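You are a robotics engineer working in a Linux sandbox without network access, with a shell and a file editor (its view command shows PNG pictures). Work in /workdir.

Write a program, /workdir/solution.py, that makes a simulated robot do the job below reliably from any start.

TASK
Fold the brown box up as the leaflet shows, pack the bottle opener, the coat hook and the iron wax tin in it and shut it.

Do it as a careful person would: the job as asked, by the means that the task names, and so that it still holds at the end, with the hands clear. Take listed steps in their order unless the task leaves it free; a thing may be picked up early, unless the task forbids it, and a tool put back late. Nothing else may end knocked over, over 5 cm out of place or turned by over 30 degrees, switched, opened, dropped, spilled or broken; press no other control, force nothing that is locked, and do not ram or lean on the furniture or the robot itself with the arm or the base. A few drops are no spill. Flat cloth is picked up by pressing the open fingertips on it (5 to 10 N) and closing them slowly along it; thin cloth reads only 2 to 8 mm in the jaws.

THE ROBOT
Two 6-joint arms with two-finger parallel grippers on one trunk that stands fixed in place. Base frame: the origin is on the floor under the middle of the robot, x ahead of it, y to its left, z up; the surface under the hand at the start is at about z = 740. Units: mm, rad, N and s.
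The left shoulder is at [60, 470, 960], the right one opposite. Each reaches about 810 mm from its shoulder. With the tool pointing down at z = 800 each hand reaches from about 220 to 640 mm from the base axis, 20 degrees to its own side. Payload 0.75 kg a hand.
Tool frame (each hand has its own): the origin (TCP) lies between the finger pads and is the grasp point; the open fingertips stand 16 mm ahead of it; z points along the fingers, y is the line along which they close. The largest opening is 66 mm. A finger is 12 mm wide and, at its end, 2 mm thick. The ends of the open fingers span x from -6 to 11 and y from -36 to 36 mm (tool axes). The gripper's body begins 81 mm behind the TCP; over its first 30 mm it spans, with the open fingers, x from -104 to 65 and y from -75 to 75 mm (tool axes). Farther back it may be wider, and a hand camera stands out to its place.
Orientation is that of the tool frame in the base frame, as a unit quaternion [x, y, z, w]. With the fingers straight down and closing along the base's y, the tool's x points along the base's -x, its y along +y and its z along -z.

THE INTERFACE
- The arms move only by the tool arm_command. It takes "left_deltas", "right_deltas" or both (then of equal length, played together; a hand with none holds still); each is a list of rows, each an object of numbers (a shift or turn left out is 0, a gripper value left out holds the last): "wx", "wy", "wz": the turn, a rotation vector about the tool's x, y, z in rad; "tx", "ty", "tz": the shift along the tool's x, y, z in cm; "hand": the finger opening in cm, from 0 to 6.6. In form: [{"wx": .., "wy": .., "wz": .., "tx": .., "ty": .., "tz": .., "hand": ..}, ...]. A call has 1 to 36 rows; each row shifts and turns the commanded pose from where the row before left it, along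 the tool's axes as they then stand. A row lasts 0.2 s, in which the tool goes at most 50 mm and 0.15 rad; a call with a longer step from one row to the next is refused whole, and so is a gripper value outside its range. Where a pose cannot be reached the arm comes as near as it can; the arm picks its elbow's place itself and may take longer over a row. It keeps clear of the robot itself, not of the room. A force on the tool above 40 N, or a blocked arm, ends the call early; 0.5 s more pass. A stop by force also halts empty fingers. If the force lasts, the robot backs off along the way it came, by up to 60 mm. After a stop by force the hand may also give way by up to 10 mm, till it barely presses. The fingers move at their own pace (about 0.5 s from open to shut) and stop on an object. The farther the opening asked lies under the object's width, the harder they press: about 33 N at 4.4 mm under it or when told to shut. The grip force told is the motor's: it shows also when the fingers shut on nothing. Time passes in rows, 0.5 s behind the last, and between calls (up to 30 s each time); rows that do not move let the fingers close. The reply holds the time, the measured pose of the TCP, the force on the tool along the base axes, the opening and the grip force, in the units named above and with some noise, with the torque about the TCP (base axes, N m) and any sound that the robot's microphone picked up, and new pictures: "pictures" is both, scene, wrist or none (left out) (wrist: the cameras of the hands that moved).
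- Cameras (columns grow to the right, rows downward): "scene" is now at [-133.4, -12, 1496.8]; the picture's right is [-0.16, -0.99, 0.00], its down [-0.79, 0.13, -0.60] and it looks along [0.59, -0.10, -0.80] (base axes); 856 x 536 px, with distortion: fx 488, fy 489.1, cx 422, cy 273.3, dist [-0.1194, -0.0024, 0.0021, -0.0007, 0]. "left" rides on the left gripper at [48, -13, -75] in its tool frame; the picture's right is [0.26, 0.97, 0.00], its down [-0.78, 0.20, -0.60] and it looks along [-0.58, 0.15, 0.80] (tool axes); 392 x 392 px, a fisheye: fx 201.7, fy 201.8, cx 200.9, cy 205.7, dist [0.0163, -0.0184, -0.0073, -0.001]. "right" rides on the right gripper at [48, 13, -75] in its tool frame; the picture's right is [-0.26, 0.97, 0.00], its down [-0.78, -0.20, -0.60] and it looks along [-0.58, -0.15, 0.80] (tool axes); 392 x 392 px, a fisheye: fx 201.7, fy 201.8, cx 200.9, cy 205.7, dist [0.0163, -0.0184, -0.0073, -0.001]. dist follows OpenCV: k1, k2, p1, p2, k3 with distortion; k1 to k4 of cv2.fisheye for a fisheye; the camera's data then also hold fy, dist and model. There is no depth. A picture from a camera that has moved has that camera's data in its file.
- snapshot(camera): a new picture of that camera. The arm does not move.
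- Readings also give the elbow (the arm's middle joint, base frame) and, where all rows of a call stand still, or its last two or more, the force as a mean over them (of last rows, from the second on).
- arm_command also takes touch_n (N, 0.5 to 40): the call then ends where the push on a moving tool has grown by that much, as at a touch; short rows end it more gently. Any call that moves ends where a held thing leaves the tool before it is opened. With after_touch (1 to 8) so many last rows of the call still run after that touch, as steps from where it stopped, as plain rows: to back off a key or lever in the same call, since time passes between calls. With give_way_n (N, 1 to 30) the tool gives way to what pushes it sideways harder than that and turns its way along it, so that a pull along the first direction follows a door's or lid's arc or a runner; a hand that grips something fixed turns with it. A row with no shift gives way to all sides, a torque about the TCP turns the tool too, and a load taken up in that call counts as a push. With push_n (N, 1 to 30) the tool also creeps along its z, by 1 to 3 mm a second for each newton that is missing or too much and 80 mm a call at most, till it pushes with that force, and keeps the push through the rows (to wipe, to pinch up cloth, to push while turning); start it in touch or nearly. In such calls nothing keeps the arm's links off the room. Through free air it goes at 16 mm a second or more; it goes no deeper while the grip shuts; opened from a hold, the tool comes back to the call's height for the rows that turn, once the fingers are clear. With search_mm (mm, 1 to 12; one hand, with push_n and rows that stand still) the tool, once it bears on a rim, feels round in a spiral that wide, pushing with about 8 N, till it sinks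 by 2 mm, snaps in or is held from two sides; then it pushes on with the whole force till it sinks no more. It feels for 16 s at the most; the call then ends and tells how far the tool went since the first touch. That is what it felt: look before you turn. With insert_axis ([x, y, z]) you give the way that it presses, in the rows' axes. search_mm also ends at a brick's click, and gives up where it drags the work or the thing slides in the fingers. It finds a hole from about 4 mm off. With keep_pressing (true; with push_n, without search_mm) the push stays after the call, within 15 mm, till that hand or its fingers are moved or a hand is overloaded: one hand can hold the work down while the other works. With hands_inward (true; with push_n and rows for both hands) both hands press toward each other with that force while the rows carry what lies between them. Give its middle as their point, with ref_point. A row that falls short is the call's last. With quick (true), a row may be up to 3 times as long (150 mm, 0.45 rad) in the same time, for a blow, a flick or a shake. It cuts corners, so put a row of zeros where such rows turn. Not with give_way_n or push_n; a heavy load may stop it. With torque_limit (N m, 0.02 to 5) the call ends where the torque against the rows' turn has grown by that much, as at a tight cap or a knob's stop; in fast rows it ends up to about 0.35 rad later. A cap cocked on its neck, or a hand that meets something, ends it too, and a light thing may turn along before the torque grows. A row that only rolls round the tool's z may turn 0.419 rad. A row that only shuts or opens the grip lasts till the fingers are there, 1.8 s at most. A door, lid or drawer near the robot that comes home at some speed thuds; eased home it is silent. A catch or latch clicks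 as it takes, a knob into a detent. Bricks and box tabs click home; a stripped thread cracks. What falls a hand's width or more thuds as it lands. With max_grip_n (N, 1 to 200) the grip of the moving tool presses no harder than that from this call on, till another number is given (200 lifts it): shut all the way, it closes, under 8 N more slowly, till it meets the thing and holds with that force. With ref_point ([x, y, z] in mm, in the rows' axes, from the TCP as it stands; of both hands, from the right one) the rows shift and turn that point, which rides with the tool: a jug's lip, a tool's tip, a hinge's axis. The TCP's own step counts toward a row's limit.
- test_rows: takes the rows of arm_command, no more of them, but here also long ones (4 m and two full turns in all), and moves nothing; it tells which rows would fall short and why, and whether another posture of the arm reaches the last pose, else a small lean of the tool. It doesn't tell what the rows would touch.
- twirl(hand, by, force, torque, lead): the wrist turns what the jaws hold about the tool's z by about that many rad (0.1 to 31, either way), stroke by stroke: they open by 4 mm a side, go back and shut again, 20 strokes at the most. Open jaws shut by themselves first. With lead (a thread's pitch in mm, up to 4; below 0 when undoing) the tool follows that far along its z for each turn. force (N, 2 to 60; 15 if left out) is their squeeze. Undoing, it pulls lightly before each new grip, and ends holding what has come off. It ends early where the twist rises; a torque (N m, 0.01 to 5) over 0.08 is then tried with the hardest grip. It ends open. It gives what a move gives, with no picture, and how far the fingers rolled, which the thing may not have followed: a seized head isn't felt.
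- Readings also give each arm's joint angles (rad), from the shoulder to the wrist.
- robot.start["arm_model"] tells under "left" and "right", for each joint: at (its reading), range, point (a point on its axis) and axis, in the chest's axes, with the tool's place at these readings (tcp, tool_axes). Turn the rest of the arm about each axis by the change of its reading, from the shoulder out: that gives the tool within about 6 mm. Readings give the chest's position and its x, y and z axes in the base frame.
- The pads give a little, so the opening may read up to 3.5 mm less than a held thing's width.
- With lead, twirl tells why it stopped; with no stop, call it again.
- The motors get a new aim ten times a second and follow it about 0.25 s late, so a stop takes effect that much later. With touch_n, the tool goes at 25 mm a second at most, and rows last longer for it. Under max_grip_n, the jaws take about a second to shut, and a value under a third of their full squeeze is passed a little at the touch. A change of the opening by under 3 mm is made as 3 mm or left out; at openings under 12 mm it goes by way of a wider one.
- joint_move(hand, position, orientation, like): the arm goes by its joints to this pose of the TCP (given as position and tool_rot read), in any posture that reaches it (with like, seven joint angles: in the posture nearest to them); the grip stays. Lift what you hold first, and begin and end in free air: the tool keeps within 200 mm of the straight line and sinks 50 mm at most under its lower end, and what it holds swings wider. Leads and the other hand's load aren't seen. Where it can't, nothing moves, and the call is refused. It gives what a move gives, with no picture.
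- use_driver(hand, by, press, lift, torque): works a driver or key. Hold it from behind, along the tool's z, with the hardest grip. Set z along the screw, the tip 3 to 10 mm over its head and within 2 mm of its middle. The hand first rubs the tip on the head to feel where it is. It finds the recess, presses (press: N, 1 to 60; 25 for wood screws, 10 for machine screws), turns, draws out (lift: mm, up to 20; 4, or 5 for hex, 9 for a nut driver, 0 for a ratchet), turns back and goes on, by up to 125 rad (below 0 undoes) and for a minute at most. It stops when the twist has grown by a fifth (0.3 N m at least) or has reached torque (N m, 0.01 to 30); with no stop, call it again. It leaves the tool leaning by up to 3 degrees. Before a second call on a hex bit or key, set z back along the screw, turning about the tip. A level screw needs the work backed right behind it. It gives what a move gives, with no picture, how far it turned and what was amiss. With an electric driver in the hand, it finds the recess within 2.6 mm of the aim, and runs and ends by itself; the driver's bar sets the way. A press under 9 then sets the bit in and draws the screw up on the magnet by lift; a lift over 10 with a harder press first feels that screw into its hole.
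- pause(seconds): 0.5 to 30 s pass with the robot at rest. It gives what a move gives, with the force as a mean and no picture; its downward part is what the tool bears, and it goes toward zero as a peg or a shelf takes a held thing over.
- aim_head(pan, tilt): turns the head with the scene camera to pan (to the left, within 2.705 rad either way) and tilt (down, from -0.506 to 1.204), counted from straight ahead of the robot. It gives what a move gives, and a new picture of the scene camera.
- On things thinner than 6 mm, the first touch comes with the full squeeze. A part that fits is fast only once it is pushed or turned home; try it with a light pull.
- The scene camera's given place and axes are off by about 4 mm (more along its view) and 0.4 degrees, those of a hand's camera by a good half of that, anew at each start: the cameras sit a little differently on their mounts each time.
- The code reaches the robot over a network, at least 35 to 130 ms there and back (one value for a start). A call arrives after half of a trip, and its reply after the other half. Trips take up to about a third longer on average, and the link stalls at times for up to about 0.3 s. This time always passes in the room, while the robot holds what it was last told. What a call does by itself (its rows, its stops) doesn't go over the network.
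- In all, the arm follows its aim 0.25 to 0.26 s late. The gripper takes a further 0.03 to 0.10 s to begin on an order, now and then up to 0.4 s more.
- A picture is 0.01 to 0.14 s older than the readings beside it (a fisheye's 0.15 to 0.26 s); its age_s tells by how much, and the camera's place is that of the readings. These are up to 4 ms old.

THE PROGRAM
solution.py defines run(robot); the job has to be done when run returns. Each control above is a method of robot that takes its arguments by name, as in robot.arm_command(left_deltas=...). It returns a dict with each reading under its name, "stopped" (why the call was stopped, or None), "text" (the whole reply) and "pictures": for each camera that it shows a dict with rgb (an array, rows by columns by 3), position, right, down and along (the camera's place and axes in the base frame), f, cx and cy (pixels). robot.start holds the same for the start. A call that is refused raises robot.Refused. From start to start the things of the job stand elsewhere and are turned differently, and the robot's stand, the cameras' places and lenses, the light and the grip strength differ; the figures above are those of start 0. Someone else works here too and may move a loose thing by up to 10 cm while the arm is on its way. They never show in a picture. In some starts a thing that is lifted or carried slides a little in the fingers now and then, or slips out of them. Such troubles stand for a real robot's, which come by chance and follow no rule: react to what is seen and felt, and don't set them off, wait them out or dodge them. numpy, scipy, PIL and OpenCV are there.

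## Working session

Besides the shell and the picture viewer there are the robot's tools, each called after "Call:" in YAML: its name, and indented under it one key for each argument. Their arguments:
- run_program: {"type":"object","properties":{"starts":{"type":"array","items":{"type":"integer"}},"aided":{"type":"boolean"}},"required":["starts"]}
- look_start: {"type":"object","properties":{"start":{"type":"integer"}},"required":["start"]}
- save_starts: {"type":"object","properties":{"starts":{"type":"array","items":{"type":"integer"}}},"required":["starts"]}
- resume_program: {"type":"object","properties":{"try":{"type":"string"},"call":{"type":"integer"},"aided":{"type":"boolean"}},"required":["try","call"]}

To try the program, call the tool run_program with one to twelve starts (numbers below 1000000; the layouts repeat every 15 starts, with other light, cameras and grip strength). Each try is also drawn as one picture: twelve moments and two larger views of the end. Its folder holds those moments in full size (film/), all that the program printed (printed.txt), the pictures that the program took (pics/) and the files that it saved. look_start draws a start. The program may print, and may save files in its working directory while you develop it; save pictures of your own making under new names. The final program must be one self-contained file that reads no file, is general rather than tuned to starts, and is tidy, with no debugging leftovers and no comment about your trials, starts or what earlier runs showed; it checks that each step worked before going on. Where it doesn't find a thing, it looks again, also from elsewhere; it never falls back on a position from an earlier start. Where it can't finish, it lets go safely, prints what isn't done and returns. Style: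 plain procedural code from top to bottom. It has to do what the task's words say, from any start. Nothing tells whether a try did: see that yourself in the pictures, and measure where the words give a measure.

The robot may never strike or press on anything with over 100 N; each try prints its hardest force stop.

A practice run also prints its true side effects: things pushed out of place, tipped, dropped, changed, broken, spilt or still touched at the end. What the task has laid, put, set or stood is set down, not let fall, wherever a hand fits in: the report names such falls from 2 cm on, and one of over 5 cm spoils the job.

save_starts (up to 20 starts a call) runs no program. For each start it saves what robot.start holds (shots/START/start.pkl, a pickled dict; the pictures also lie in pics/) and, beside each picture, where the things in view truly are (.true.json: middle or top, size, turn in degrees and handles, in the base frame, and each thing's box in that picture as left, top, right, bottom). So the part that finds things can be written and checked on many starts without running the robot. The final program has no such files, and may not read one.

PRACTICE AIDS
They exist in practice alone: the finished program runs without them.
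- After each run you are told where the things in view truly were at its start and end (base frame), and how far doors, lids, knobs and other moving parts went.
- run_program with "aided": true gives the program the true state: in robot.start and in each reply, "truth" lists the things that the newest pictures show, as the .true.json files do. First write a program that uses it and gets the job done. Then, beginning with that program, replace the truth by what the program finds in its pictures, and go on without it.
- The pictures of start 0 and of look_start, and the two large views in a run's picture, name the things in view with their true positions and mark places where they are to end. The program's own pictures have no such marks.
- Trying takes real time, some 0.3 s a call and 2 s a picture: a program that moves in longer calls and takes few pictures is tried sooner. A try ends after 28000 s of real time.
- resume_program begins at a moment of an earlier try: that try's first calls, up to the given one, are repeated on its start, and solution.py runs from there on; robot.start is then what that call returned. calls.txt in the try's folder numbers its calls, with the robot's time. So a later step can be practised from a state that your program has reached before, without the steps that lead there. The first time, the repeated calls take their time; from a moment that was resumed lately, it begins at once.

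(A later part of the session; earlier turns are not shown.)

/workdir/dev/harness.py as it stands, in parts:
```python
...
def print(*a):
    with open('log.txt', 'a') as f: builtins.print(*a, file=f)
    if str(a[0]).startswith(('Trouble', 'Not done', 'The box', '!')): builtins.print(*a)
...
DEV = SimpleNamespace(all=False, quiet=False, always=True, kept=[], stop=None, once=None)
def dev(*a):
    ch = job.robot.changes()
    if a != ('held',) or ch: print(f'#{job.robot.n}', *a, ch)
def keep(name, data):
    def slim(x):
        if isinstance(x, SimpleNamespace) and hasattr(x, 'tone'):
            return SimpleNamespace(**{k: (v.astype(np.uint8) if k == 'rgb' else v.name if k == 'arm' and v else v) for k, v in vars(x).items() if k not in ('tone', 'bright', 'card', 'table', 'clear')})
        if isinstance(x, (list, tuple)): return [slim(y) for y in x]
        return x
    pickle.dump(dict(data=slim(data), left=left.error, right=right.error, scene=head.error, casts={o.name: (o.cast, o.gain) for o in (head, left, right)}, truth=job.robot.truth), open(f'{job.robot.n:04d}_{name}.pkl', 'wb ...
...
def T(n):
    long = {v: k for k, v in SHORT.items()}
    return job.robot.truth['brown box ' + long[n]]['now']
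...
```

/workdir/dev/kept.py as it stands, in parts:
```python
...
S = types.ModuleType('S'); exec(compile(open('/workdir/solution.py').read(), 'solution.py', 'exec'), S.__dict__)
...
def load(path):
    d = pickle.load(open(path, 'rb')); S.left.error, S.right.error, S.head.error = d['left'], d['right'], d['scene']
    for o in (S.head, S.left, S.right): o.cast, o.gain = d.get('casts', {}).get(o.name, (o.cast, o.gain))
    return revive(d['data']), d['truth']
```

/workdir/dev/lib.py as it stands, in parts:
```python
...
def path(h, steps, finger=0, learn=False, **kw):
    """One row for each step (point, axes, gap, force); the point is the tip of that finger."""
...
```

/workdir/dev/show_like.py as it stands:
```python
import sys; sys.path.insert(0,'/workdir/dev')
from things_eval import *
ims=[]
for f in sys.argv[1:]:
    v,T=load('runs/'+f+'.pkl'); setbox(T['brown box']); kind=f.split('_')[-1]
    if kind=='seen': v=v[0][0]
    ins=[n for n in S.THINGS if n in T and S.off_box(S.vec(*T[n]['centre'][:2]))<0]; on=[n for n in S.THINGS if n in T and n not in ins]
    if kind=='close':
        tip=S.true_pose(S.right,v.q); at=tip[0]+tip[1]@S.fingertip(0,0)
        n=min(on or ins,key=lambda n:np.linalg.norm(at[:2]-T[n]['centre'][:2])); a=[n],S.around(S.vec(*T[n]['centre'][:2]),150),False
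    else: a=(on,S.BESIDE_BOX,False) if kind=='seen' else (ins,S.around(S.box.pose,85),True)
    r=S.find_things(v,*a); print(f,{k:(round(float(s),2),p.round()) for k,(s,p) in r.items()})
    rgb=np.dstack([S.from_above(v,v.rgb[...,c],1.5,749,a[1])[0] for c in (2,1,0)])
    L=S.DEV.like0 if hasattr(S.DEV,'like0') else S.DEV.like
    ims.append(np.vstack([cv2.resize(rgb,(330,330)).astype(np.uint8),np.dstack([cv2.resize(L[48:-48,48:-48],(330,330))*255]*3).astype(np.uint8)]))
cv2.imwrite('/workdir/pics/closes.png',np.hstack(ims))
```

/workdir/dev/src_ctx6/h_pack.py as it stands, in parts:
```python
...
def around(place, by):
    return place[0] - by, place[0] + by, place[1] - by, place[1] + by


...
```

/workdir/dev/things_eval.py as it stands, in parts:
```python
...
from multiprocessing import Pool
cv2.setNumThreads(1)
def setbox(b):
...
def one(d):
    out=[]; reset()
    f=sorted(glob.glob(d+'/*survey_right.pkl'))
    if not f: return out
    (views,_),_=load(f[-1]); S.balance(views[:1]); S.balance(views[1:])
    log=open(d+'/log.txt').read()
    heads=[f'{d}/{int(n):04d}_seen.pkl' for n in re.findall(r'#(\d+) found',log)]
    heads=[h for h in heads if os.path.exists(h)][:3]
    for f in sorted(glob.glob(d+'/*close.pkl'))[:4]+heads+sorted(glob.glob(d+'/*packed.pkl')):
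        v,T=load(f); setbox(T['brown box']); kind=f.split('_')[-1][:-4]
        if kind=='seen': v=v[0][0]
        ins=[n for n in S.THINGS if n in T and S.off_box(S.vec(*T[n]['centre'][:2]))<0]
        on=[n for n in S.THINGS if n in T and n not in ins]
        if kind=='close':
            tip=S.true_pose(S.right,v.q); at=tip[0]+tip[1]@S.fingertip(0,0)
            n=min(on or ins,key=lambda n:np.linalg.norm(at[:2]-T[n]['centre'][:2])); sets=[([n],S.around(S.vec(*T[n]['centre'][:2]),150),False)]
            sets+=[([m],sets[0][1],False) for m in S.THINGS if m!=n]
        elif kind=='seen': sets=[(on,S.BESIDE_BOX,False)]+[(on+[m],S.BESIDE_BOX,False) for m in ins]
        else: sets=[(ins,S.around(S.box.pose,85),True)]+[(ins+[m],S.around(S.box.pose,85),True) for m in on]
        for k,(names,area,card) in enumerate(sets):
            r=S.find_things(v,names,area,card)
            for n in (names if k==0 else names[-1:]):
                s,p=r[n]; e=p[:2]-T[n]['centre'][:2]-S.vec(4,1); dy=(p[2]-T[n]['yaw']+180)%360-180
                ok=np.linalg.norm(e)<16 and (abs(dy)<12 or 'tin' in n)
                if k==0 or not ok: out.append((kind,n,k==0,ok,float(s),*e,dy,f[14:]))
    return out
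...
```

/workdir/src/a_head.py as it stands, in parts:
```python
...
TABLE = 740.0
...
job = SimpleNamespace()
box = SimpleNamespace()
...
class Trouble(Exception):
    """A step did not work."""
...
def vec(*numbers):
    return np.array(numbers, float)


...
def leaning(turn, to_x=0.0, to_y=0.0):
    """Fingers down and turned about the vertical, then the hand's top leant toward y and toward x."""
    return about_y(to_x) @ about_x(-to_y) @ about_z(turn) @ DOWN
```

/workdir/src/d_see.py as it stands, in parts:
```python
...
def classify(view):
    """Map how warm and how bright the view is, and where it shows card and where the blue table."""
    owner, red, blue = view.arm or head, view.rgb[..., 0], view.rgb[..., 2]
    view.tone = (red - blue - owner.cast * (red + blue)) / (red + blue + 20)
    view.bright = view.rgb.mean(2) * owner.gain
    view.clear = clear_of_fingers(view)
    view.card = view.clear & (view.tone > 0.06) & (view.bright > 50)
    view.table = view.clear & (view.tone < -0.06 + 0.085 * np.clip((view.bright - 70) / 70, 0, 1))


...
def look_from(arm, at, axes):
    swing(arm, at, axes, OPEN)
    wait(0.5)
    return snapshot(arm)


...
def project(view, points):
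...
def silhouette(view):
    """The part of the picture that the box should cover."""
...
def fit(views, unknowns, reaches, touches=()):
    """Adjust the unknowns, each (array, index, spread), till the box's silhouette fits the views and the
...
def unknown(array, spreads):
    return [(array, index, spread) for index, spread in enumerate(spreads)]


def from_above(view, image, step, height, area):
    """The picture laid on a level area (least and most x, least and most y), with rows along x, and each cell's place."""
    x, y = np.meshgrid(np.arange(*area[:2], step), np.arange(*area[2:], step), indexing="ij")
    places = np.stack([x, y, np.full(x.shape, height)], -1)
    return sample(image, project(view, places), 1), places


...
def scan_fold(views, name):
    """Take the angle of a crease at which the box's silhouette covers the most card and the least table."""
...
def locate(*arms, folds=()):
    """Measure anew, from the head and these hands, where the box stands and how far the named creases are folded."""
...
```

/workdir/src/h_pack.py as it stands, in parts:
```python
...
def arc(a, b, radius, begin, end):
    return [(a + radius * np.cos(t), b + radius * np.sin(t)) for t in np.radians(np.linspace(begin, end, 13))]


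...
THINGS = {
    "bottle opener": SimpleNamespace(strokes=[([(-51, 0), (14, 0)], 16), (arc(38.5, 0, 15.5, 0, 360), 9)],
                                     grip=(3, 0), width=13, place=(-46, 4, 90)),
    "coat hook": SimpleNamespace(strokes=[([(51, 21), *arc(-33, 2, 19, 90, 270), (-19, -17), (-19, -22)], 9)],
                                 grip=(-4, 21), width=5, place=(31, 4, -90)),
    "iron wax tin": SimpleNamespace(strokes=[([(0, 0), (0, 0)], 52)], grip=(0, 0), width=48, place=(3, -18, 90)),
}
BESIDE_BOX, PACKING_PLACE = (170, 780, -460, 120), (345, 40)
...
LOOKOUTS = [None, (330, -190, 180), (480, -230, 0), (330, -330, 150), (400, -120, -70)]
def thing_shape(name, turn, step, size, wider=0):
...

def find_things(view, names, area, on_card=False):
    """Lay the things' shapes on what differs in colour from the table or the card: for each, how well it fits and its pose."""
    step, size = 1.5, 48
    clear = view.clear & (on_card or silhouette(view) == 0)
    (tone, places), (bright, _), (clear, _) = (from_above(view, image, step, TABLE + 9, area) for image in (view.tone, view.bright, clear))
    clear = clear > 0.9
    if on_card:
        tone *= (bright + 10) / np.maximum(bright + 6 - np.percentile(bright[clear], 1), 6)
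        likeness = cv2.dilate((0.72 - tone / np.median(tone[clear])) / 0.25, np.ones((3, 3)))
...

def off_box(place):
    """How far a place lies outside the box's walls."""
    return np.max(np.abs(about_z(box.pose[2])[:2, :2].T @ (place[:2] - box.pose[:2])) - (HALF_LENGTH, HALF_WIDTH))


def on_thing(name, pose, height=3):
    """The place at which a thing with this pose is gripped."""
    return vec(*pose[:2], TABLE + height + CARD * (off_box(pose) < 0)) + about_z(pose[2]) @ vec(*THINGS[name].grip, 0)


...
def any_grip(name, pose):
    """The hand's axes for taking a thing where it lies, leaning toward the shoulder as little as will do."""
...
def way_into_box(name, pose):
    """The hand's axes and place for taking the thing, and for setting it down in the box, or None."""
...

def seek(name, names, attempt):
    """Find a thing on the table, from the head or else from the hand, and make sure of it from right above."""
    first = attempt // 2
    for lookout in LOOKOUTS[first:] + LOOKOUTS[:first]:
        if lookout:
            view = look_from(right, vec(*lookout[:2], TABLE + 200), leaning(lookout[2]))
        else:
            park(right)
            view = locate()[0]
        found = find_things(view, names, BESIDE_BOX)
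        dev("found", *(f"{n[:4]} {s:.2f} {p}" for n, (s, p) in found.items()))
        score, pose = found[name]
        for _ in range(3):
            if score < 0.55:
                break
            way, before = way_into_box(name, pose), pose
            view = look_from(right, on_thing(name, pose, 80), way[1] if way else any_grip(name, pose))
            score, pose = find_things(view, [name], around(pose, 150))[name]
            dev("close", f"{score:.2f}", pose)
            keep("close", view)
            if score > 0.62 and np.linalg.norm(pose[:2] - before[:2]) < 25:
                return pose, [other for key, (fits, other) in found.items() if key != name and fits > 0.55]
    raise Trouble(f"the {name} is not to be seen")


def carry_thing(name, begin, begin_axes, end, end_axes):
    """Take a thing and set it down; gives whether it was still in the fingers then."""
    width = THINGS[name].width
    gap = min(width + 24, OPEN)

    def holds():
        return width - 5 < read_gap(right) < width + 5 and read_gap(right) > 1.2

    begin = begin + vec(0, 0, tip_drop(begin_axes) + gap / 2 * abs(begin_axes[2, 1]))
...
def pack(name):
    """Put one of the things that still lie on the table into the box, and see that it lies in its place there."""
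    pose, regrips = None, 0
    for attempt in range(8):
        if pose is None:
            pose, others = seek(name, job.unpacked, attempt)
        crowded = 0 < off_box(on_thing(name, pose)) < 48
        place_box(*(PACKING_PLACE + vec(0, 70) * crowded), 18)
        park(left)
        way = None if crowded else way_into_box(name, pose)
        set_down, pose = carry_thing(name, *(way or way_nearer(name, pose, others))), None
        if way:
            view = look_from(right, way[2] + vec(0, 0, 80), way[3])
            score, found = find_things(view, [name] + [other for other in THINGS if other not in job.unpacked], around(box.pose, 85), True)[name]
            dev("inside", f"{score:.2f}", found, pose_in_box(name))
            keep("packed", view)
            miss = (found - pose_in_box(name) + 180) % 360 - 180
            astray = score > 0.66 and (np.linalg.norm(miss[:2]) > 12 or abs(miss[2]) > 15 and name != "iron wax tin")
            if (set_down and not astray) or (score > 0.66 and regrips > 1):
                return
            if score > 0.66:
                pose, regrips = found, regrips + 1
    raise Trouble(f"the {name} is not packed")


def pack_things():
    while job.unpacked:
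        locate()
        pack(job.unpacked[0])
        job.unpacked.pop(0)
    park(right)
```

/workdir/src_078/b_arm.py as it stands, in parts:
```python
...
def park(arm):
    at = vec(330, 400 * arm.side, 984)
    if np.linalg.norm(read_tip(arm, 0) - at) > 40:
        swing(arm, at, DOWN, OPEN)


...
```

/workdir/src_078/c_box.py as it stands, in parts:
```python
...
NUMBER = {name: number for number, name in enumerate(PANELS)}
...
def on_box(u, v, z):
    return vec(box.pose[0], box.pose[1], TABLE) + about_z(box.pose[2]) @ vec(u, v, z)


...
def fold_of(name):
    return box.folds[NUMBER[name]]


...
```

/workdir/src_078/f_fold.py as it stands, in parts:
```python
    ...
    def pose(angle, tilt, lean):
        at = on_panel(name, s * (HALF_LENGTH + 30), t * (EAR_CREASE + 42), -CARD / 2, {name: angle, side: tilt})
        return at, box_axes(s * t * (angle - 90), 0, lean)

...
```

View /workdir/pics/closes.png

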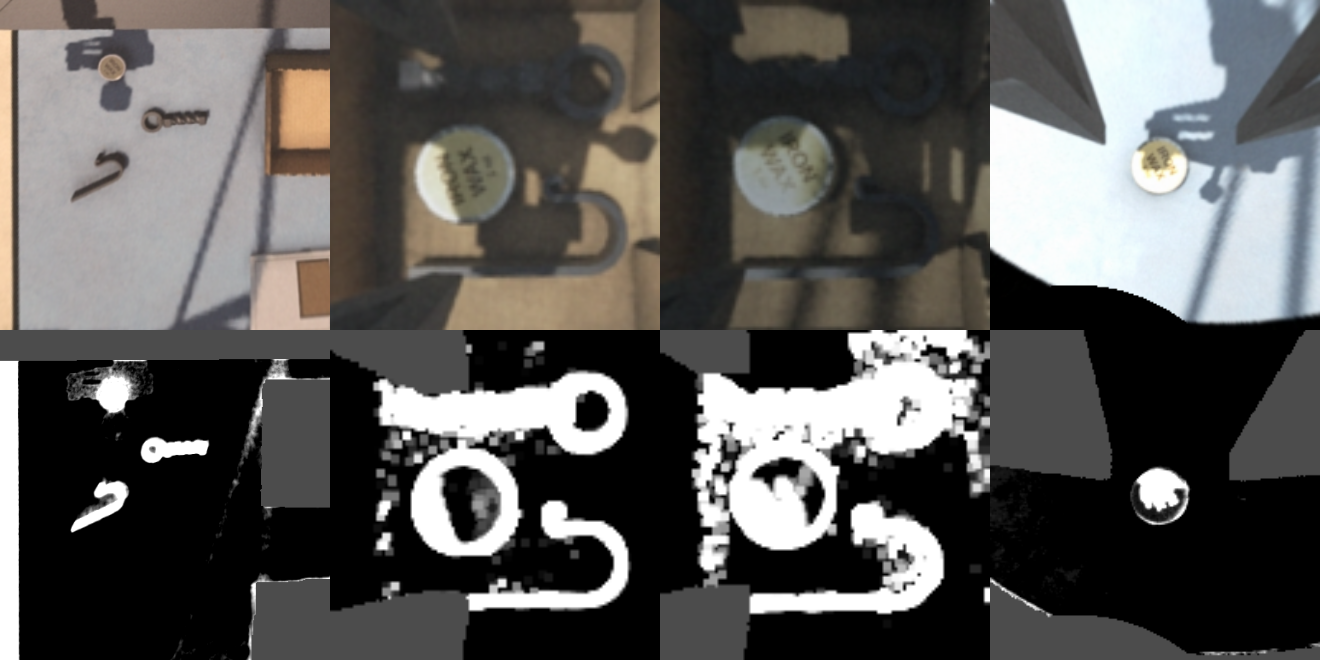

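```bash
cd /workdir; python3 - <<'E'
p='src/h_pack.py'; s=open(p).read()
a=s.index('def find_things'); b=s.index('def off_box')
s=s[:a]+'''def map_things(view, area, step, on_card):
    """From above: how much each place differs in colour from the table or the card, from 0 to 1, and the places."""
    clear = view.clear & (on_card or silhouette(view) == 0)
    (tone, places), (bright, _), (clear, _) = (from_above(view, image, step, TABLE + 9, area) for image in (view.tone, view.bright, clear))
    clear = clear > 0.9
    if on_card:
        tone = cv2.GaussianBlur(tone * (bright + 10) / np.maximum(bright + 6 - np.percentile(bright[clear], 1), 6), (0, 0), DEV.blur)
        likeness = (0.72 - tone / np.median(tone[clear])) / 0.25
    else:
        tone += 0.07 * np.clip(2 - 2 * bright / np.percentile(bright[clear], 70), 0, 1)
        likeness = (tone - np.percentile(tone[clear], 30) - 0.035) / 0.05
        # What is far wider than any of the things is not the blue table.
        clear &= cv2.morphologyEx((likeness > 0.5).astype(np.uint8), cv2.MORPH_OPEN, np.ones((50, 50))) == 0
    if view.arm:
        likeness = cv2.dilate(likeness, np.ones((3, 3)))
    return np.where(clear, np.clip(likeness, 0, 1), 0.3).astype(np.float32), places


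def find_things(view, names, area, on_card=False):
    """Lay the things' shapes on the picture, the best fitting first: for each, how well it fits and its pose."""
    step, size = 1.5, 48
    likeness, places = map_things(view, area, step, on_card)
    likeness = cv2.copyMakeBorder(likeness, size, size, size, size, cv2.BORDER_REPLICATE)
    DEV.like0 = likeness.copy()

    def match(name, turn):
        shape = thing_shape(name, turn, step, size)
        margin = thing_shape(name, turn, step, size, 24) - thing_shape(name, turn, step, size, 8)
        score = cv2.matchTemplate(likeness, shape / shape.sum() - margin / margin.sum(), cv2.TM_CCORR)
        return score.max(), name, turn, np.unravel_index(score.argmax(), score.shape)

    found = {}
    while len(found) < len(names):
        _, name, turn, _ = max(match(name, turn) for name in names if name not in found for turn in range(0, 360, 8))
        score, name, turn, (row, column) = max(match(name, near) for near in np.arange(turn - 6, turn + 7, 1.5))
        found[name] = score, vec(*places[row, column][:2], turn)
        likeness[row:row + 2 * size + 1, column:column + 2 * size + 1] *= 1 - thing_shape(name, turn, step, size, 10)
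    return found


'''+s[b:]
open(p,'w').write(s)
p='dev/things_eval.py'; s=open(p).read()
s=s.replace("sets=[([n],S.around(S.vec(*T[n]['centre'][:2]),150),False)]\n            sets+=[([m],sets[0][1],False) for m in S.THINGS if m!=n]",
"sets=[([m for m in on if m!=n]+[n],S.around(S.vec(*T[n]['centre'][:2]),150),False)]\n            sets+=[([k for k in S.THINGS if k!=m]+[m],sets[0][1],False) for m in S.THINGS if m!=n]")
s=s.replace("for n in (names if k==0 else names[-1:]):","for n in (names if k==0 and kind!='close' else names[-1:]):")
s=s.replace("cv2.setNumThreads(1)","cv2.setNumThreads(1); S.DEV.blur=float(os.environ.get('BL',0.8))")
open(p,'w').write(s)
E
sh dev/mk.sh; time python3 dev/things_eval.py; BL=0.1 python3 dev/things_eval.py | grep packed; BL=1.3 python3 dev/things_eval.py | grep packed
```

```text
seen bottle 27 true [0.69 0.78 0.92] sd [2.01 2.1  0.6 ] false [0.44 0.61 0.68] 078_start37/0591_seen.pkl MISSED []
seen coat h 65 true [0.61 0.64 0.81] sd [2.58 2.59 2.09] false [0.37 0.4  0.41] 082_start1029/0673_seen.pkl MISSED []
seen iron w 81 true [0.59 0.75 0.87] sd [ 2.99  2.04 69.92] false [0. 0. 0.] 082_start1053/0648_seen.pkl MISSED []
close bottle 27 true [0.91 0.92 0.98] sd [2.49 1.99 0.58] false [0.3  0.47 0.49] 082_start1046/0651_close.pkl MISSED []
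close coat h 43 true [0.69 0.74 0.88] sd [2.67 2.26 0.91] false [0.24 0.34 0.41] 082_start1049/0670_close.pkl MISSED []
close iron w 23 true [0.82 0.95 0.99] sd [ 2.54  1.82 72.29] false [0.16 0.57 0.63] 082_start1052/0696_close.pkl MISSED []
packed bottle 75 true [0.54 0.58 0.88] sd [3.36 1.72 2.56] false [0. 0. 0.] 076_start16/0791_packed.pkl MISSED []
packed coat h 48 true [0.66 0.76 0.81] sd [2.9  1.69 0.6 ] false [0.13 0.26 0.34] 077_start24/0608_packed.pkl MISSED []
packed iron w 24 true [0.62 0.64 0.74] sd [  2.16   2.06 117.4 ] false [0.15 0.62 0.72] 077_start24/0608_packed.pkl MISSED []
packed bottle 74 true [0.52 0.58 0.88] sd [3.44 1.87 2.51] false [0. 0. 0.] 082_start1013/0705_packed.pkl MISSED [(0.56, '082_start1013/0682_packed.pkl')]
packed coat h 48 true [0.66 0.75 0.8 ] sd [2.87 1.91 0.67] false [0.14 0.27 0.41] 082_start1029/0715_packed.pkl MISSED []
packed iron w 24 true [0.59 0.61 0.74] sd [  2.11   2.18 117.4 ] false [0.15 0.65 0.68] 082_start1029/0715_packed.pkl MISSED []
packed bottle 75 true [0.54 0.58 0.89] sd [3.37 1.72 2.68] false [0. 0. 0.] 076_start16/0791_packed.pkl MISSED []
packed coat h 47 true [0.68 0.75 0.81] sd [2.92 1.69 0.6 ] false [0.13 0.24 0.27] 082_start1029/0715_packed.pkl MISSED [(0.66, '077_start24/0608_packed.pkl')]
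packed iron w 23 true [0.63 0.66 0.74] sd [  2.16   2.01 113.35] false [0.15 0.64 0.74] 082_start1029/0715_packed.pkl MISSED [(0.19, '077_start24/0608_packed.pkl')]
real	1m23.248s
user	2m28.778s
sys	0m1.987s
```

```bash
cd /workdir; cat > /tmp/e.py <<'E'
import sys; sys.path.insert(0,'/workdir/dev')
from things_eval import *
R=sum(Pool(2).map(one,sorted(glob.glob('/workdir/runs/07[678]_start*')+glob.glob('/workdir/runs/08[2-9]_start*'))),[])
for kind,n in (('packed','iron wax tin'),('close','iron wax tin'),('seen','bottle opener')):
    print([(round(r[4],2),r[-1]) for r in sorted([r for r in R if r[0]==kind and r[1]==n and not r[2]],key=lambda r:-r[4])[:4]])
E
python3 /tmp/e.py; python3 dev/show_like.py 077_start24/0608_packed 076_start16/0791_packed
```

```text
[(0.72, '082_start1013/0682_packed.pkl'), (0.67, '082_start1030/0720_packed.pkl'), (0.64, '078_start35/0684_packed.pkl'), (0.61, '076_start29/1219_packed.pkl')]
[(0.63, '082_start1053/0611_close.pkl'), (0.57, '082_start1052/0639_close.pkl'), (0.57, '078_start32/0602_close.pkl'), (0.56, '082_start1019/0676_close.pkl')]
[(0.68, '077_start24/0566_seen.pkl'), (0.66, '082_start1029/0673_seen.pkl'), (0.62, '082_start1030/0702_seen.pkl'), (0.6, '078_start35/0666_seen.pkl')]
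077_start24/0608_packed {'bottle opener': (0.86, array([294.,  49.,  90.])), 'coat hook': (0.64, array([360.,  48.,  56.])), 'iron wax tin': (0.16, array([387.,  76., 358.]))}
076_start16/0791_packed {'coat hook': (0.87, array([368.,  53., 270.])), 'bottle opener': (0.56, array([290.,  47.,  82.]))}
```

View /workdir/pics/closes.png

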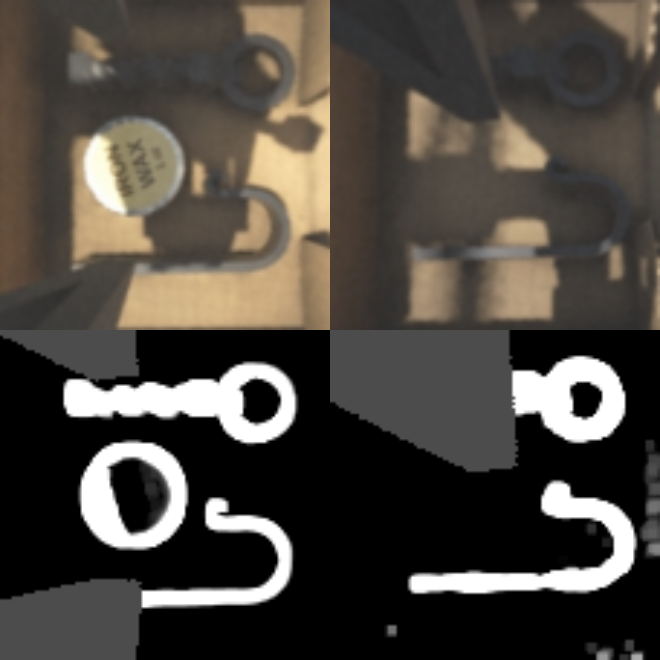

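```bash
cd /workdir; python3 - <<'E'
p='src/h_pack.py'; s=open(p).read()
s=s.replace("strokes=[([(0, 0), (0, 0)], 52)]","strokes=[(arc(0, 0, 19, 0, 360), 15)]").replace("DEV.blur)","0.8)")
a=s.index('def seek'); b=s.index('def carry_thing')
s=s[:a]+'''def seek(name, attempt):
    """Find a thing on the table, from the head or else from the hand, and make sure of it from right above.
    Gives its pose and those of the other things."""
    first = attempt // 2
    for count, lookout in enumerate(LOOKOUTS[first:] + LOOKOUTS[:first] + [None]):
        if lookout:
            view = look_from(right, vec(*lookout[:2], TABLE + 200), leaning(lookout[2]))
        else:
            park(right)
            view = locate()[0]
        found = find_things(view, job.unpacked, BESIDE_BOX)
        dev("found", *(f"{n[:4]} {s:.2f} {p}" for n, (s, p) in found.items()))
        (score, pose), others = found.pop(name), [other for fits, other in found.values() if fits > 0.55]
        # If the hand's camera never makes the thing out, the head's has to do.
        if count == len(LOOKOUTS) and score > 0.65:
            return pose, others
        for _ in range(3):
            if score < 0.52:
                break
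            way, before = way_into_box(name, pose), pose
            view = look_from(right, on_thing(name, pose, 80), way[1] if way else any_grip(name, pose))
            score, pose = find_things(view, job.unpacked, around(pose, 150))[name]
            dev("close", f"{score:.2f}", pose)
            keep("close", view)
            if score > 0.65 and np.linalg.norm(pose[:2] - before[:2]) < 25:
                return pose, others
    raise Trouble(f"the {name} is not to be seen")


'''+s[b:]
s=s.replace("seek(name, job.unpacked, attempt)","seek(name, attempt)")
a=s.index('def pack_things')
s=s[:a]+'''def pack_things():
    """Pack the things one by one, and see that none is left on the table."""
    for _ in range(3):
        while job.unpacked:
            locate()
            pack(job.unpacked[0])
            job.unpacked.pop(0)
        park(right)
        found = find_things(locate()[0], THINGS, BESIDE_BOX)
        dev("left over", *(f"{n[:4]} {s:.2f}" for n, (s, p) in found.items()))
        job.unpacked = [name for name in THINGS if found[name][0] > 0.68]
        if not job.unpacked:
            return
    raise Trouble(f"the {job.unpacked[0]} is still on the table")
'''
open(p,'w').write(s)
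E
sh dev/mk.sh; python3 dev/things_eval.py
```

```text
seen bottle 27 true [0.69 0.78 0.92] sd [2.01 2.1  0.6 ] false [0.44 0.61 0.68] 078_start37/0591_seen.pkl MISSED []
seen coat h 65 true [0.61 0.64 0.81] sd [2.58 2.59 2.09] false [0.37 0.4  0.41] 082_start1029/0673_seen.pkl MISSED []
seen iron w 81 true [0.56 0.71 0.81] sd [  3.02   2.15 100.85] false [0. 0. 0.] 082_start1053/0648_seen.pkl MISSED []
close bottle 27 true [0.91 0.92 0.98] sd [2.49 1.99 0.58] false [0.3  0.47 0.49] 082_start1046/0651_close.pkl MISSED []
close coat h 43 true [0.69 0.74 0.88] sd [2.67 2.26 0.91] false [0.24 0.34 0.41] 082_start1049/0670_close.pkl MISSED []
close iron w 23 true [0.74 0.88 0.93] sd [ 2.51  1.97 86.28] false [0.15 0.53 0.55] 082_start1052/0696_close.pkl MISSED []
packed bottle 75 true [0.54 0.58 0.88] sd [3.37 1.72 2.54] false [0. 0. 0.] 076_start16/0791_packed.pkl MISSED []
packed coat h 48 true [0.66 0.76 0.81] sd [2.9  1.71 0.61] false [0.13 0.26 0.34] 077_start24/0608_packed.pkl MISSED []
packed iron w 24 true [0.66 0.72 0.8 ] sd [ 2.24  1.69 80.87] false [0.14 0.61 0.69] 082_start1013/0705_packed.pkl MISSED []
```

```bash
cd /workdir; grep -E "seen|CURL|cast|survey|MARK|Trouble" runs/082_start1017/log.txt | cut -c1-170 | head -32; cat > dev/show_seen.py <<'E'
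import sys; sys.path.insert(0,'/workdir/dev')
from kept import *
ims=[]
for f in sys.argv[1:]:
    (views,pose,folds),T=load('runs/'+f+'_seen.pkl'); S.box.pose,S.box.folds=pose,folds
    row=[]
    for v in views:
        im=v.rgb[...,::-1].astype(np.uint8).copy(); cl=np.dstack([v.table*200,v.card*160,v.card*220]).astype(np.uint8)
        cs,_=cv2.findContours(S.silhouette(v),cv2.RETR_LIST,cv2.CHAIN_APPROX_NONE)
        cv2.drawContours(im,cs,-1,(0,0,255),1); cv2.drawContours(cl,cs,-1,(255,255,255),1)
        if not v.arm:
            c=S.project(v,S.on_box(0,60,0)).astype(int); x=np.clip(c[0]-196,0,856-392); y=np.clip(c[1]-196,0,536-392); im,cl=im[y:y+392,x:x+392],cl[y:y+392,x:x+392]
        row+=[im,cl]
    row+=[np.zeros_like(im)]*(4-len(row)); ims.append(np.hstack(row))
cv2.imwrite('/workdir/pics/seen.png',np.vstack(ims))
E
```

```text
#6 seen 270 0.008 0.98 [424.6  53.3   4.6] box=431,54,0/4/0
MARK 1 call=6 t=6 
#8 seen 271 0.008 0.98 [424.6  53.3   4.6] 
#29 cast 0.017 0.77 head 0.004 1.10 
#32 seen 214 0.007 0.85 [424.7  53.2   4.6] 
#42 survey 3.0 [ 0.3  0.1 -0.2 -0.   0.4 -0.  -1.3 -2.2 -2.4 -0.2 -0.2  1.5  1.2 -3.4 -0.5  0.1  0. ] [432.2  51.8   4.8] 932 
#44 seen 328 0.012 0.97 [432.4  51.5   4.8] 
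MARK 2 call=44 t=54 
#46 seen 328 0.012 0.97 [432.4  51.5   4.8] 
#67 cast 0.021 0.98 head 0.004 1.10 
#70 seen 284 0.009 0.82 [432.5  51.5   4.8] 
#81 survey 2.8 [ 0.8  0.4  0.1 -1.9  0.3 -1.1  4.7 -0.4 -0.2 -0.2 -0.5  0.6  1.8 -2.6  0.1  0.   0. ] [432.5  51.5   4.8] 1439 
#83 seen 328 0.011 0.97 [432.3  51.4   4.8] 
MARK 3 call=83 t=103 
#86 seen 409 0.011 0.97 [432.3  51.6   4.8] near:0.1 
#101 seen 316 0.011 0.96 [401.9 178.9   1.2] box=401,183,1/1/0
CURL near inset 14 stage 0 fold 0 lean 0
#119 seen 320 0.010 0.78 [402.8 178.1   0.5] near:28.2 box=402,182,0/0/0 near=29.2
CURL near inset 17 stage 0 fold 28 lean 0
#133 seen 328 0.010 0.78 [403.1 180.    1.6] near:44.3 box=403,184,1/1/0 near=44.3
CURL near inset 22 stage 1 fold 44 lean 0
#150 seen 250 0.011 0.74 [404.9 179.9   1.2] near:96.8 box=404,184,1/1/0 nbe=-14.2 nfe=-13.9 near=88.6
#153 seen 219 0.011 0.77 [404.8 180.    1.2] far:116.7 
MARK 4 call=153 t=232 
#156 seen 233 0.011 0.77 [404.6 180.    1.2] 
#165 seen 197 0.008 0.80 [372.4 115.2   0.2] box=372,118,1/0/0
Trouble in folding the ears: the far front ear is not between the fingers
#178 seen 251 0.009 0.97 [365.2 104.1  -1.3] box=365,107,1/-2/0
#187 seen 197 0.008 0.80 [371.8 114.   -0.7] box=371,117,1/-1/0
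Trouble in folding the ears: the far front ear is not between the fingers
#200 seen 237 0.008 0.97 [364.7 100.9  -2. ] box=364,104,1/-2/0
#209 seen 192 0.008 0.81 [373.  113.5  -0.1] box=372,117,1/0/0
```

```bash
cd /workdir; python3 dev/show_seen.py 082_start1017/0150 082_start1017/0153
```

```text
(no output)
```

View /workdir/pics/seen.png

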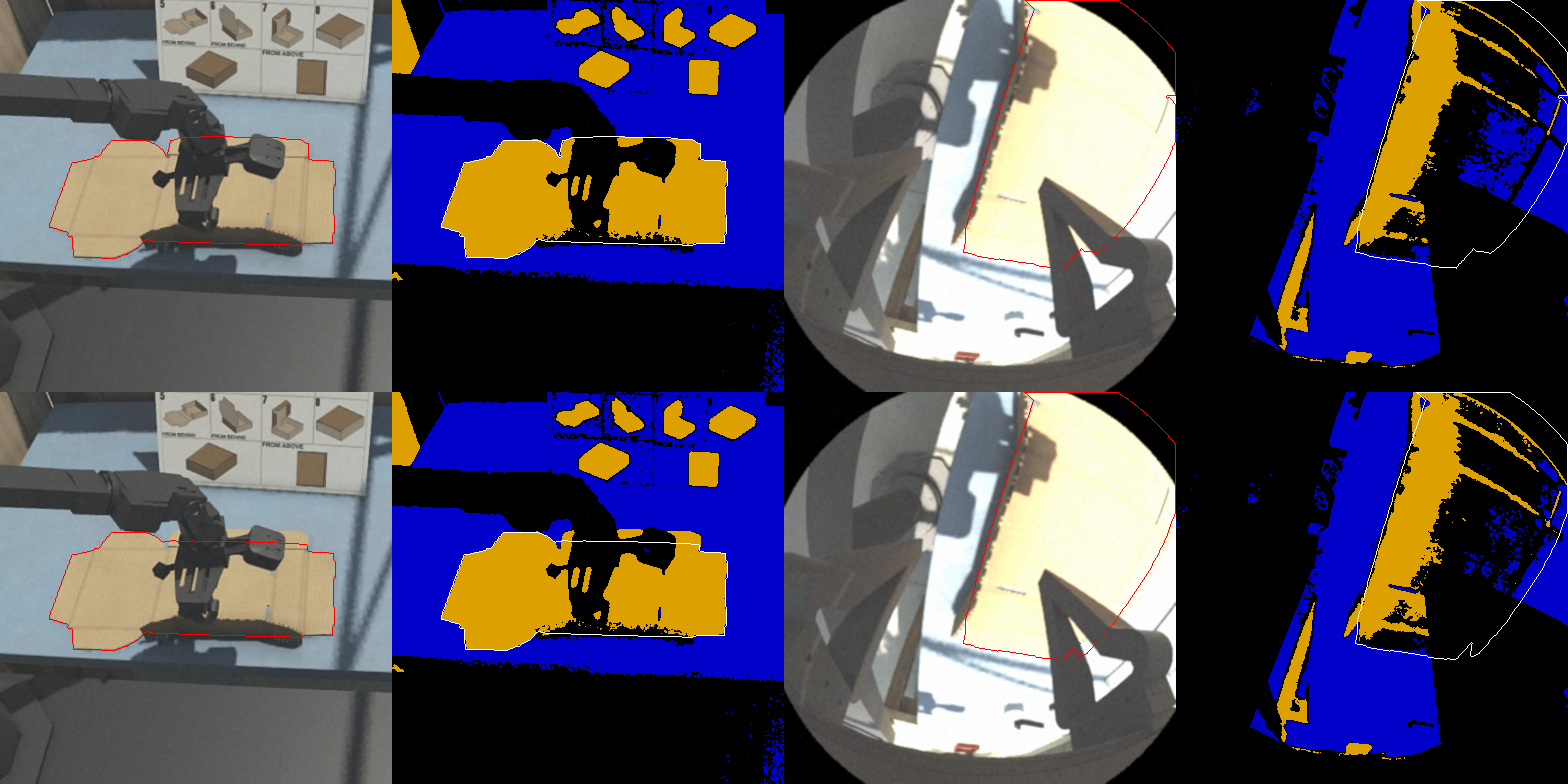

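```bash
cd /workdir; python3 - <<'E'
p='src/d_see.py'; s=open(p).read()
s=s.replace('''    view.card = view.clear & (view.tone > 0.06) & (view.bright > 50)
    view.table = view.clear & (view.tone < -0.06 + 0.085 * np.clip((view.bright - 70) / 70, 0, 1))
''','''    washed_out_card = (red > 246) & (blue < red - 5)
    view.card = view.clear & (view.tone > 0.06) & (view.bright > 50)
    view.table = view.clear & ~washed_out_card & (view.tone < -0.06 + 0.085 * np.clip((view.bright - 70) / 70, 0, 1))
''')
open(p,'w').write(s)
E
sh dev/mk.sh; cat > dev/folds_eval.py <<'E'
"""Re-measure the folds on kept views."""
import sys,glob,os,re; sys.path.insert(0,'/workdir/dev')
from kept import *
from multiprocessing import Pool
cv2.setNumThreads(1)
LONG={'near':'left side','far':'right side','top':'wall top','front':'front wall','back':'back wall','lid':'lid','near wing':'left lid wing','far wing':'right lid wing'}
def one(d):
    out=[]
    for n,rest in re.findall(r'#(\d+) seen .*?\] (.*)',open(d+'/log.txt').read()):
        m=re.findall(r'(near wing|far wing|near|far|top|front|back|lid):(-?[\d.]+)',rest)
        if not m: continue
        (views,S.box.pose,S.box.folds),T=load(f'{d}/{int(n):04d}_seen.pkl'); names=[a for a,_ in m]
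        for name in names: S.scan_fold(views,name)
        S.fit(views,S.unknown(S.box.pose,(5,5,3))+[(S.box.folds,S.NUMBER[name],5) for name in names],(5,4,3,2))
        for name,old in m:
            t=T['brown box '+LONG[name]]['now']; out.append((name,t,float(old)-t,S.fold_of(name)-t,d[14:]+'/'+n))
    return out
if __name__=='__main__':
    R=sum(Pool(2).map(one,sorted(sum((glob.glob('/workdir/runs/'+a) for a in sys.argv[1:]),[]))),[])
    np.set_printoptions(precision=1,suppress=True)
    for name in LONG:
        for lo,hi in ((-9,65),(65,200)):
            r=[x for x in R if x[0]==name and lo<x[1]<=hi]
            if r: print(name,lo,len(r),'old',np.percentile([x[2] for x in r],[0,10,50,90,100]),'new',np.percentile([x[3] for x in r],[0,10,50,90,100]),[(x[4],x[1],round(x[3])) for x in r if abs(x[3])>5][:4])
E
python3 dev/folds_eval.py '082_start*'
```

```text
near -9 36 old [-6.5 -2.6  0.1  0.7  1.1] new [-6.5 -2.4  0.   0.9  1.1] [('082_start1030/155', 20.2, -6), ('082_start1052/136', 23.5, -7)]
near 65 28 old [-12.2  -6.6  -1.6  14.2  31.8] new [-11.4  -5.6  -1.7  30.3  31.8] [('082_start1013/141', 87.4, -10), ('082_start1013/173', 88.9, 30), ('082_start1017/150', 88.6, 8), ('082_start1019/196', 87.0, 31)]
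far -9 42 old [ -3.5  -1.   -0.1   0.5 116.5] new [-3.3 -0.9 -0.   0.7  0.9] []
far 65 19 old [-0.1  0.4  1.2  1.9  2.5] new [-0.1  0.5  1.1  1.9  3. ] []
top -9 32 old [-2.2 -0.9 -0.1  1.1  1.9] new [-1.8 -0.9  0.1  1.2  1.8] []
front -9 11 old [2.1 2.4 2.8 3.9 4.1] new [2.1 2.3 2.8 3.9 4.1] []
front 65 11 old [0.7 0.7 2.  3.3 3.7] new [0.6 0.7 2.  3.2 3.8] []
back -9 53 old [-3.2 -1.4 -0.5  1.8  2.2] new [-4.5 -2.1 -0.6  1.8  2.2] []
lid -9 8 old [1.  1.8 3.4 4.4 4.8] new [2.7 3.6 4.7 5.9 6.2] [('082_start1028/817', -0.2, 6), ('082_start1029/718', 0.1, 6), ('082_start40/674', -0.0, 6)]
lid 65 8 old [-5.9 -5.8 -5.5 -3.2 -3.1] new [-5.9 -5.8 -5.5 -1.3  3.4] [('082_start1019/789', 94.2, -6), ('082_start1029/756', 94.1, -5), ('082_start1030/784', 94.3, -6), ('082_start1052/752', 94.3, -6)]
near wing -9 25 old [-3.  -1.2  0.4  1.3  1.5] new [-3.1 -1.2  0.4  1.3  1.6] []
near wing 65 11 old [16.5 22.7 28.6 29.7 30.2] new [22.7 24.5 28.4 29.5 29.9] [('082_start1013/490', 92.4, 24), ('082_start1019/538', 94.3, 23), ('082_start1028/600', 91.8, 29), ('082_start1029/517', 93.5, 27)]
far wing -9 36 old [-2.3 -1.2 -0.1  1.2  4.5] new [-2.3 -1.2  0.   1.2  4.5] []
far wing 65 11 old [1.6 1.9 2.8 3.6 4.2] new [1.6 1.9 2.5 3.8 4.2] []
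```

```bash
cd /workdir; for k in runs/077_start* runs/078_start* runs/082_start*; do echo -n "${k:5:13}: "; grep -oE "near:[0-9.-]+.*" $k/log.txt | sed -E 's/near:([0-9.-]+).*near=([0-9.]+).*/\1(\2)/; s/near:([0-9.-]+).*/\1/' | tr '\n' ' '; echo; done; for k in 1028 1019 1052; do echo == $k; grep -B7 -A3 "Trouble in folding the sides" runs/082_start$k/log.txt | cut -c1-210; done
```

```text
077_start18: 1.2 13.2 40.6(40.3) 91.5(90.5) 
077_start21: 0.3 30.6(31.4) 86.5(85.8) 88.4(87.5) 
077_start24: 0.5 32.9(33.5) 88.7(88.0) 
077_start26: 0.6 16.4 43.1(40.5) 89.6(88.0) 
077_start28: 0.7 31.6(32.5) 88.0(87.1) 
078_start30: 
078_start31: 0.8 28.3(31.5) 44.3(45.6) 89.8(89.0) 
078_start32: 1.0 0.6 12.3 40.7(38.8) 90.1(88.5) 
078_start34: 1.1 1.1 30.8(31.9) 87.5(86.3) 
078_start35: 0.4 19.2(29.0) 47.8(45.2) 90.3(88.5) 
078_start37: 5.1 19.0 45.1(44.5) 90.2(88.9) 
078_start38: 1.0 30.1(32.1) 88.5(87.7) 
078_start40: 0.3 47.9 4.1 1.9 14.8 2.1 2.1 1.0(13.6) 2.0 2.2 3.6 2.4 2.8 2.5 9.4 2.1 2.2 1.6 1.6 2.0 2.0 1.6 2.0 1.7 1.8 2.2 2.3 2.3 6.9 2.7 3.0 2.2 2.8 3.7 3.8 2.1 2.1 4.6 8.8 5.4 0.2 3.5 17.2 1.6 2.2 2.2 2.2 2.3 6.6 2.5 2.5 4.0 -1.5 
078_start42: 0.4 22.7 43.2(43.9) 89.3(88.1) 
078_start44: 1.1 13.6 43.6(42.5) 92.3(91.1) 
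082_start1013: 1.1 32.3(33.3) 75.8(87.4) 85.7(88.1) 96.4(88.9) 
082_start1017: 0.1 28.2(29.2) 44.3(44.3) 96.8(88.6) 
082_start1019: 0.8 1.6 28.8(28.6) 47.4(46.9) 78.4 105.2(87.0) 
082_start1028: 0.1 20.0 41.5(42.2) 77.9 85.3(86.4) 85.8(87.3) 85.2(87.3) 85.7(87.6) 85.6(87.6) 86.0(87.6) 85.5(87.6) 
082_start1029: 0.4 33.3(33.8) 93.1(88.1) 
082_start1030: 0.1 10.7 14.5 42.6(42.7) 74.6(86.8) 120.7(88.9) 
082_start1046: 0.5 29.6(29.0) 46.0(45.0) 77.6(89.7) 85.8(89.7) 97.5(89.6) 
082_start1049: 0.3 2.8 31.4(31.1) 83.3(87.7) 119.5(87.9) 
082_start1052: 1.1 21.4 17.0 41.9(41.3) 83.7(88.0) 100.5(88.0) 
082_start1053: -0.0 30.1(30.4) 83.2(86.5) 97.3(86.9) 
082_start30: 0.5 27.2(27.5) 43.0(42.9) 94.3(88.3) 
082_start40: -0.1 29.9(30.3) 47.2(47.0) 96.9(91.3) 
== 1028
 146l [-84 6 16] e[0 0 0] F25 g37.5/0 near=101.7
 147l [-80 6 13] e[1 0 0] F24 g26.1/0 near=116.1
 148l [-76 6 9] e[1 0 0] F26 g15.9/0 near=131.6
 149l [-72 6 6] e[-1 0 3] F30 g13.0/8 box=403,198,0/2/0 nbe=-9.1 nfe=-9.1 near=139.6
 150l [-72 6 6] e[-1 0 3] F28 g12.4/8 nbe=-13.9 nfe=-13.9 near=141.4
 151 stop [2.8, -1.4, 5.0] [339.8, 199.2, 762.7] [324.6, -398.0, 1001.1]
 151l [-70 6 4] e[-4 -1 8] F5 g2.9/8 box=406,198,0/3/0 nfe=-13.2 near=139.8 stopped in row 3 (left hand): the force on the tool passed its limit at 42 N (the readings are from after the stop); the commanded pos
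Trouble in folding the sides: the left arm was stopped on its way
#151 where ['fold_sides:953', 'fold_over:862', 'curl:840', 'roll_hand:806', 'move:281', 'send:235'] 
 152r [-102 -591 244] e[-2 -3 1] F0 g65.5/0 nbe=-9.7 nfe=-9.4 near=138.3
 153l [-70 6 4] e[87 -7 94] F1 g26.7/0 box=443,200,1/7/0 nbe=-6.0 nfe=-6.0 near=79.5
== 1019
 159l [-89 10 11] e[2 2 -1] F26 g37.5/0 near=88.7
 160l [-83 10 16] e[-0 2 0] F25 g36.6/0 box=392,198,0/4/0 near=105.8
 161l [-80 10 12] e[1 2 -0] F25 g24.8/0 box=393,198,0/4/0 near=120.3
 162l [-75 10 8] e[0 2 1] F24 g15.2/6 nbe=-6.1 nfe=-6.1 near=137.9
 163l [-72 10 6] e[-2 1 3] F31 g13.9/8 nbe=-15.0 nfe=-15.0 near=142.1
 164 stop [0.8, -0.8, 7.1] [330.6, 197.8, 762.5] [323.1, -401.7, 1000.0]
 164l [-70 10 4] e[-6 1 8] F7 g4.0/5 box=395,198,0/4/0 nbe=-26.0 nfe=-25.7 near=145.2 stopped in row 3 (left hand): the force on the tool passed its limit at 41 N (the readings are from after the stop); the com
Trouble in folding the sides: the left arm was stopped on its way
#164 where ['fold_sides:953', 'fold_over:862', 'curl:840', 'roll_hand:806', 'move:281', 'send:235'] 
 165r [-117 -589 244] e[-4 -3 -1] F-1 g66.0/0 box=395,197,0/4/0 nbe=-14.6 nfe=-14.4 near=141.0
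 166l [-70 10 4] e[86 -3 90] F1 g27.0/0 box=437,202,1/8/0 nbe=-9.6 nfe=-9.5 near=80.6
== 1052
 125l [-109 14 2] e[-0 0 -0] F18 g66.1/0 box=410,185,0/-3/0
 126l [-109 14 2] e[-0 -0 0] F9 g66.1/0 
   tips 3.064575302057847 1.697386365525972 -1.6/0.00
 127l [-109 14 2] e[-2 1 -0] F13 g55.1/9 box=406,186,0/-3/0
 128l [-107 14 3] e[-4 2 -0] F26 g54.5/12 near=24.0
 129 stop [2.2, -1.9, 3.6] [310.9, 195.5, 774.3] [323.4, -399.6, 1001.2]
 129l [-99 14 23] e[-8 1 -7] F4 g55.1/0 box=408,185,0/-3/0 stopped in row 8 (left hand): the force on the tool passed its limit at 40 N (the readings are from after the stop); the commanded pose is now the meas
Trouble in folding the sides: the left arm was stopped on its way
#129 where ['fold_sides:953', 'fold_over:862', 'curl:830', 'roll_hand:806', 'move:281', 'send:235'] 
 130r [-56 -588 244] e[-2 -3 -1] F0 g65.5/0 
 131l [-99 14 23] e[44 10 92] F-3 g66.1/0 box=412,184,0/-3/0
```

```bash
cd /workdir; diff src_077/f_fold.py src/f_fold.py | head -40; for k in 1028 1019 1052; do grep -B9 "Trouble in folding the sides" runs/082_start$k/log.txt | grep CURL; done; grep -A16 -m2 "CURL near" runs/082_start1052/log.txt | cut -c1-150 | tail -22; grep -h "stop \[" runs/07[4678]_start*/log.txt | wc -l
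```

```text
59a60
>     # The crease can clamp a leaning fingertip, so the hand is rolled upright before it leaves the card.
61,62c62,63
<     move(left, dict(at=at, push=press(7)), dict(gap=OPEN), dict(axes=rolled(roll / 2, lean), at=at + vec(0, 0, 8), push=press(0)),
<          finger=pin, pace=7, max_grip_n=15)
---
>     move(left, dict(at=at, push=press(7)), dict(gap=OPEN), dict(axes=rolled(1, lean), push=press(4)),
>          dict(at=at + vec(0, 0, 8), push=press(0)), finger=pin, pace=7, max_grip_n=15)
79,80c80
< def take_card(name, force):
<     move(left, dict(gap=0.0), max_grip_n=force)
---
> def check_held(name):
82c82
<         raise Trouble(f"the {name} was missed")
---
>         raise Trouble(f"the {name} is not between the fingers")
108c108,109
<     take_card(name, 12)
---
>     move(left, dict(gap=0.0), max_grip_n=12)
>     check_held(name)
111a113
>     check_held(name)
CURL near inset 15 stage 0 fold 21 lean 0
   tips 2.971229811725948 -0.0710849435408818 -3.2/0.79
 113l [-111 10 1] e[-4 1 0] F12 g59.0/9 box=396,186,0/-4/0
 114l [-111 10 2] e[-4 1 -0] F22 g59.0/9 near=1.8
 115l [-101 10 25] e[0 3 -4] F26 g49.7/0 box=408,184,0/-5/0 near=21.6
#121 seen 336 0.009 0.78 [410.1 185.1  -2.3] near:21.4 box=410,185,1/-3/0
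CURL near inset 15 stage 0 fold 21 lean 0
 125l [-109 14 2] e[-0 0 -0] F18 g66.1/0 box=410,185,0/-3/0
 126l [-109 14 2] e[-0 -0 0] F9 g66.1/0 
   tips 3.064575302057847 1.697386365525972 -1.6/0.00
 127l [-109 14 2] e[-2 1 -0] F13 g55.1/9 box=406,186,0/-3/0
 128l [-107 14 3] e[-4 2 -0] F26 g54.5/12 near=24.0
 129 stop [2.2, -1.9, 3.6] [310.9, 195.5, 774.3] [323.4, -399.6, 1001.2]
 129l [-99 14 23] e[-8 1 -7] F4 g55.1/0 box=408,185,0/-3/0 stopped in row 8 (left hand): the force on the tool passed its limit at 40 N (the readings 
Trouble in folding the sides: the left arm was stopped on its way
#129 where ['fold_sides:953', 'fold_over:862', 'curl:830', 'roll_hand:806', 'move:281', 'send:235'] 
 130r [-56 -588 244] e[-2 -3 -1] F0 g65.5/0 
 131l [-99 14 23] e[44 10 92] F-3 g66.1/0 box=412,184,0/-3/0
 132 joint_move [1.7, -1.2, -3.1] [363.2, 202.3, 874.5] [325.3, -401.3, 994.3] []
 133 joint_move [4.3, -1.0, 1.1] [330.1, 397.8, 995.1] [326.4, -401.1, 994.7] []
#136 seen 476 0.010 0.97 [411.8 184.6  -2.7] near:17.0 
 137l [-0 150 93] e[1 -0 0] F0 g15.7/0 
 138l [-0 150 15] e[0 -1 1] F2 g2.9/0 
45
```

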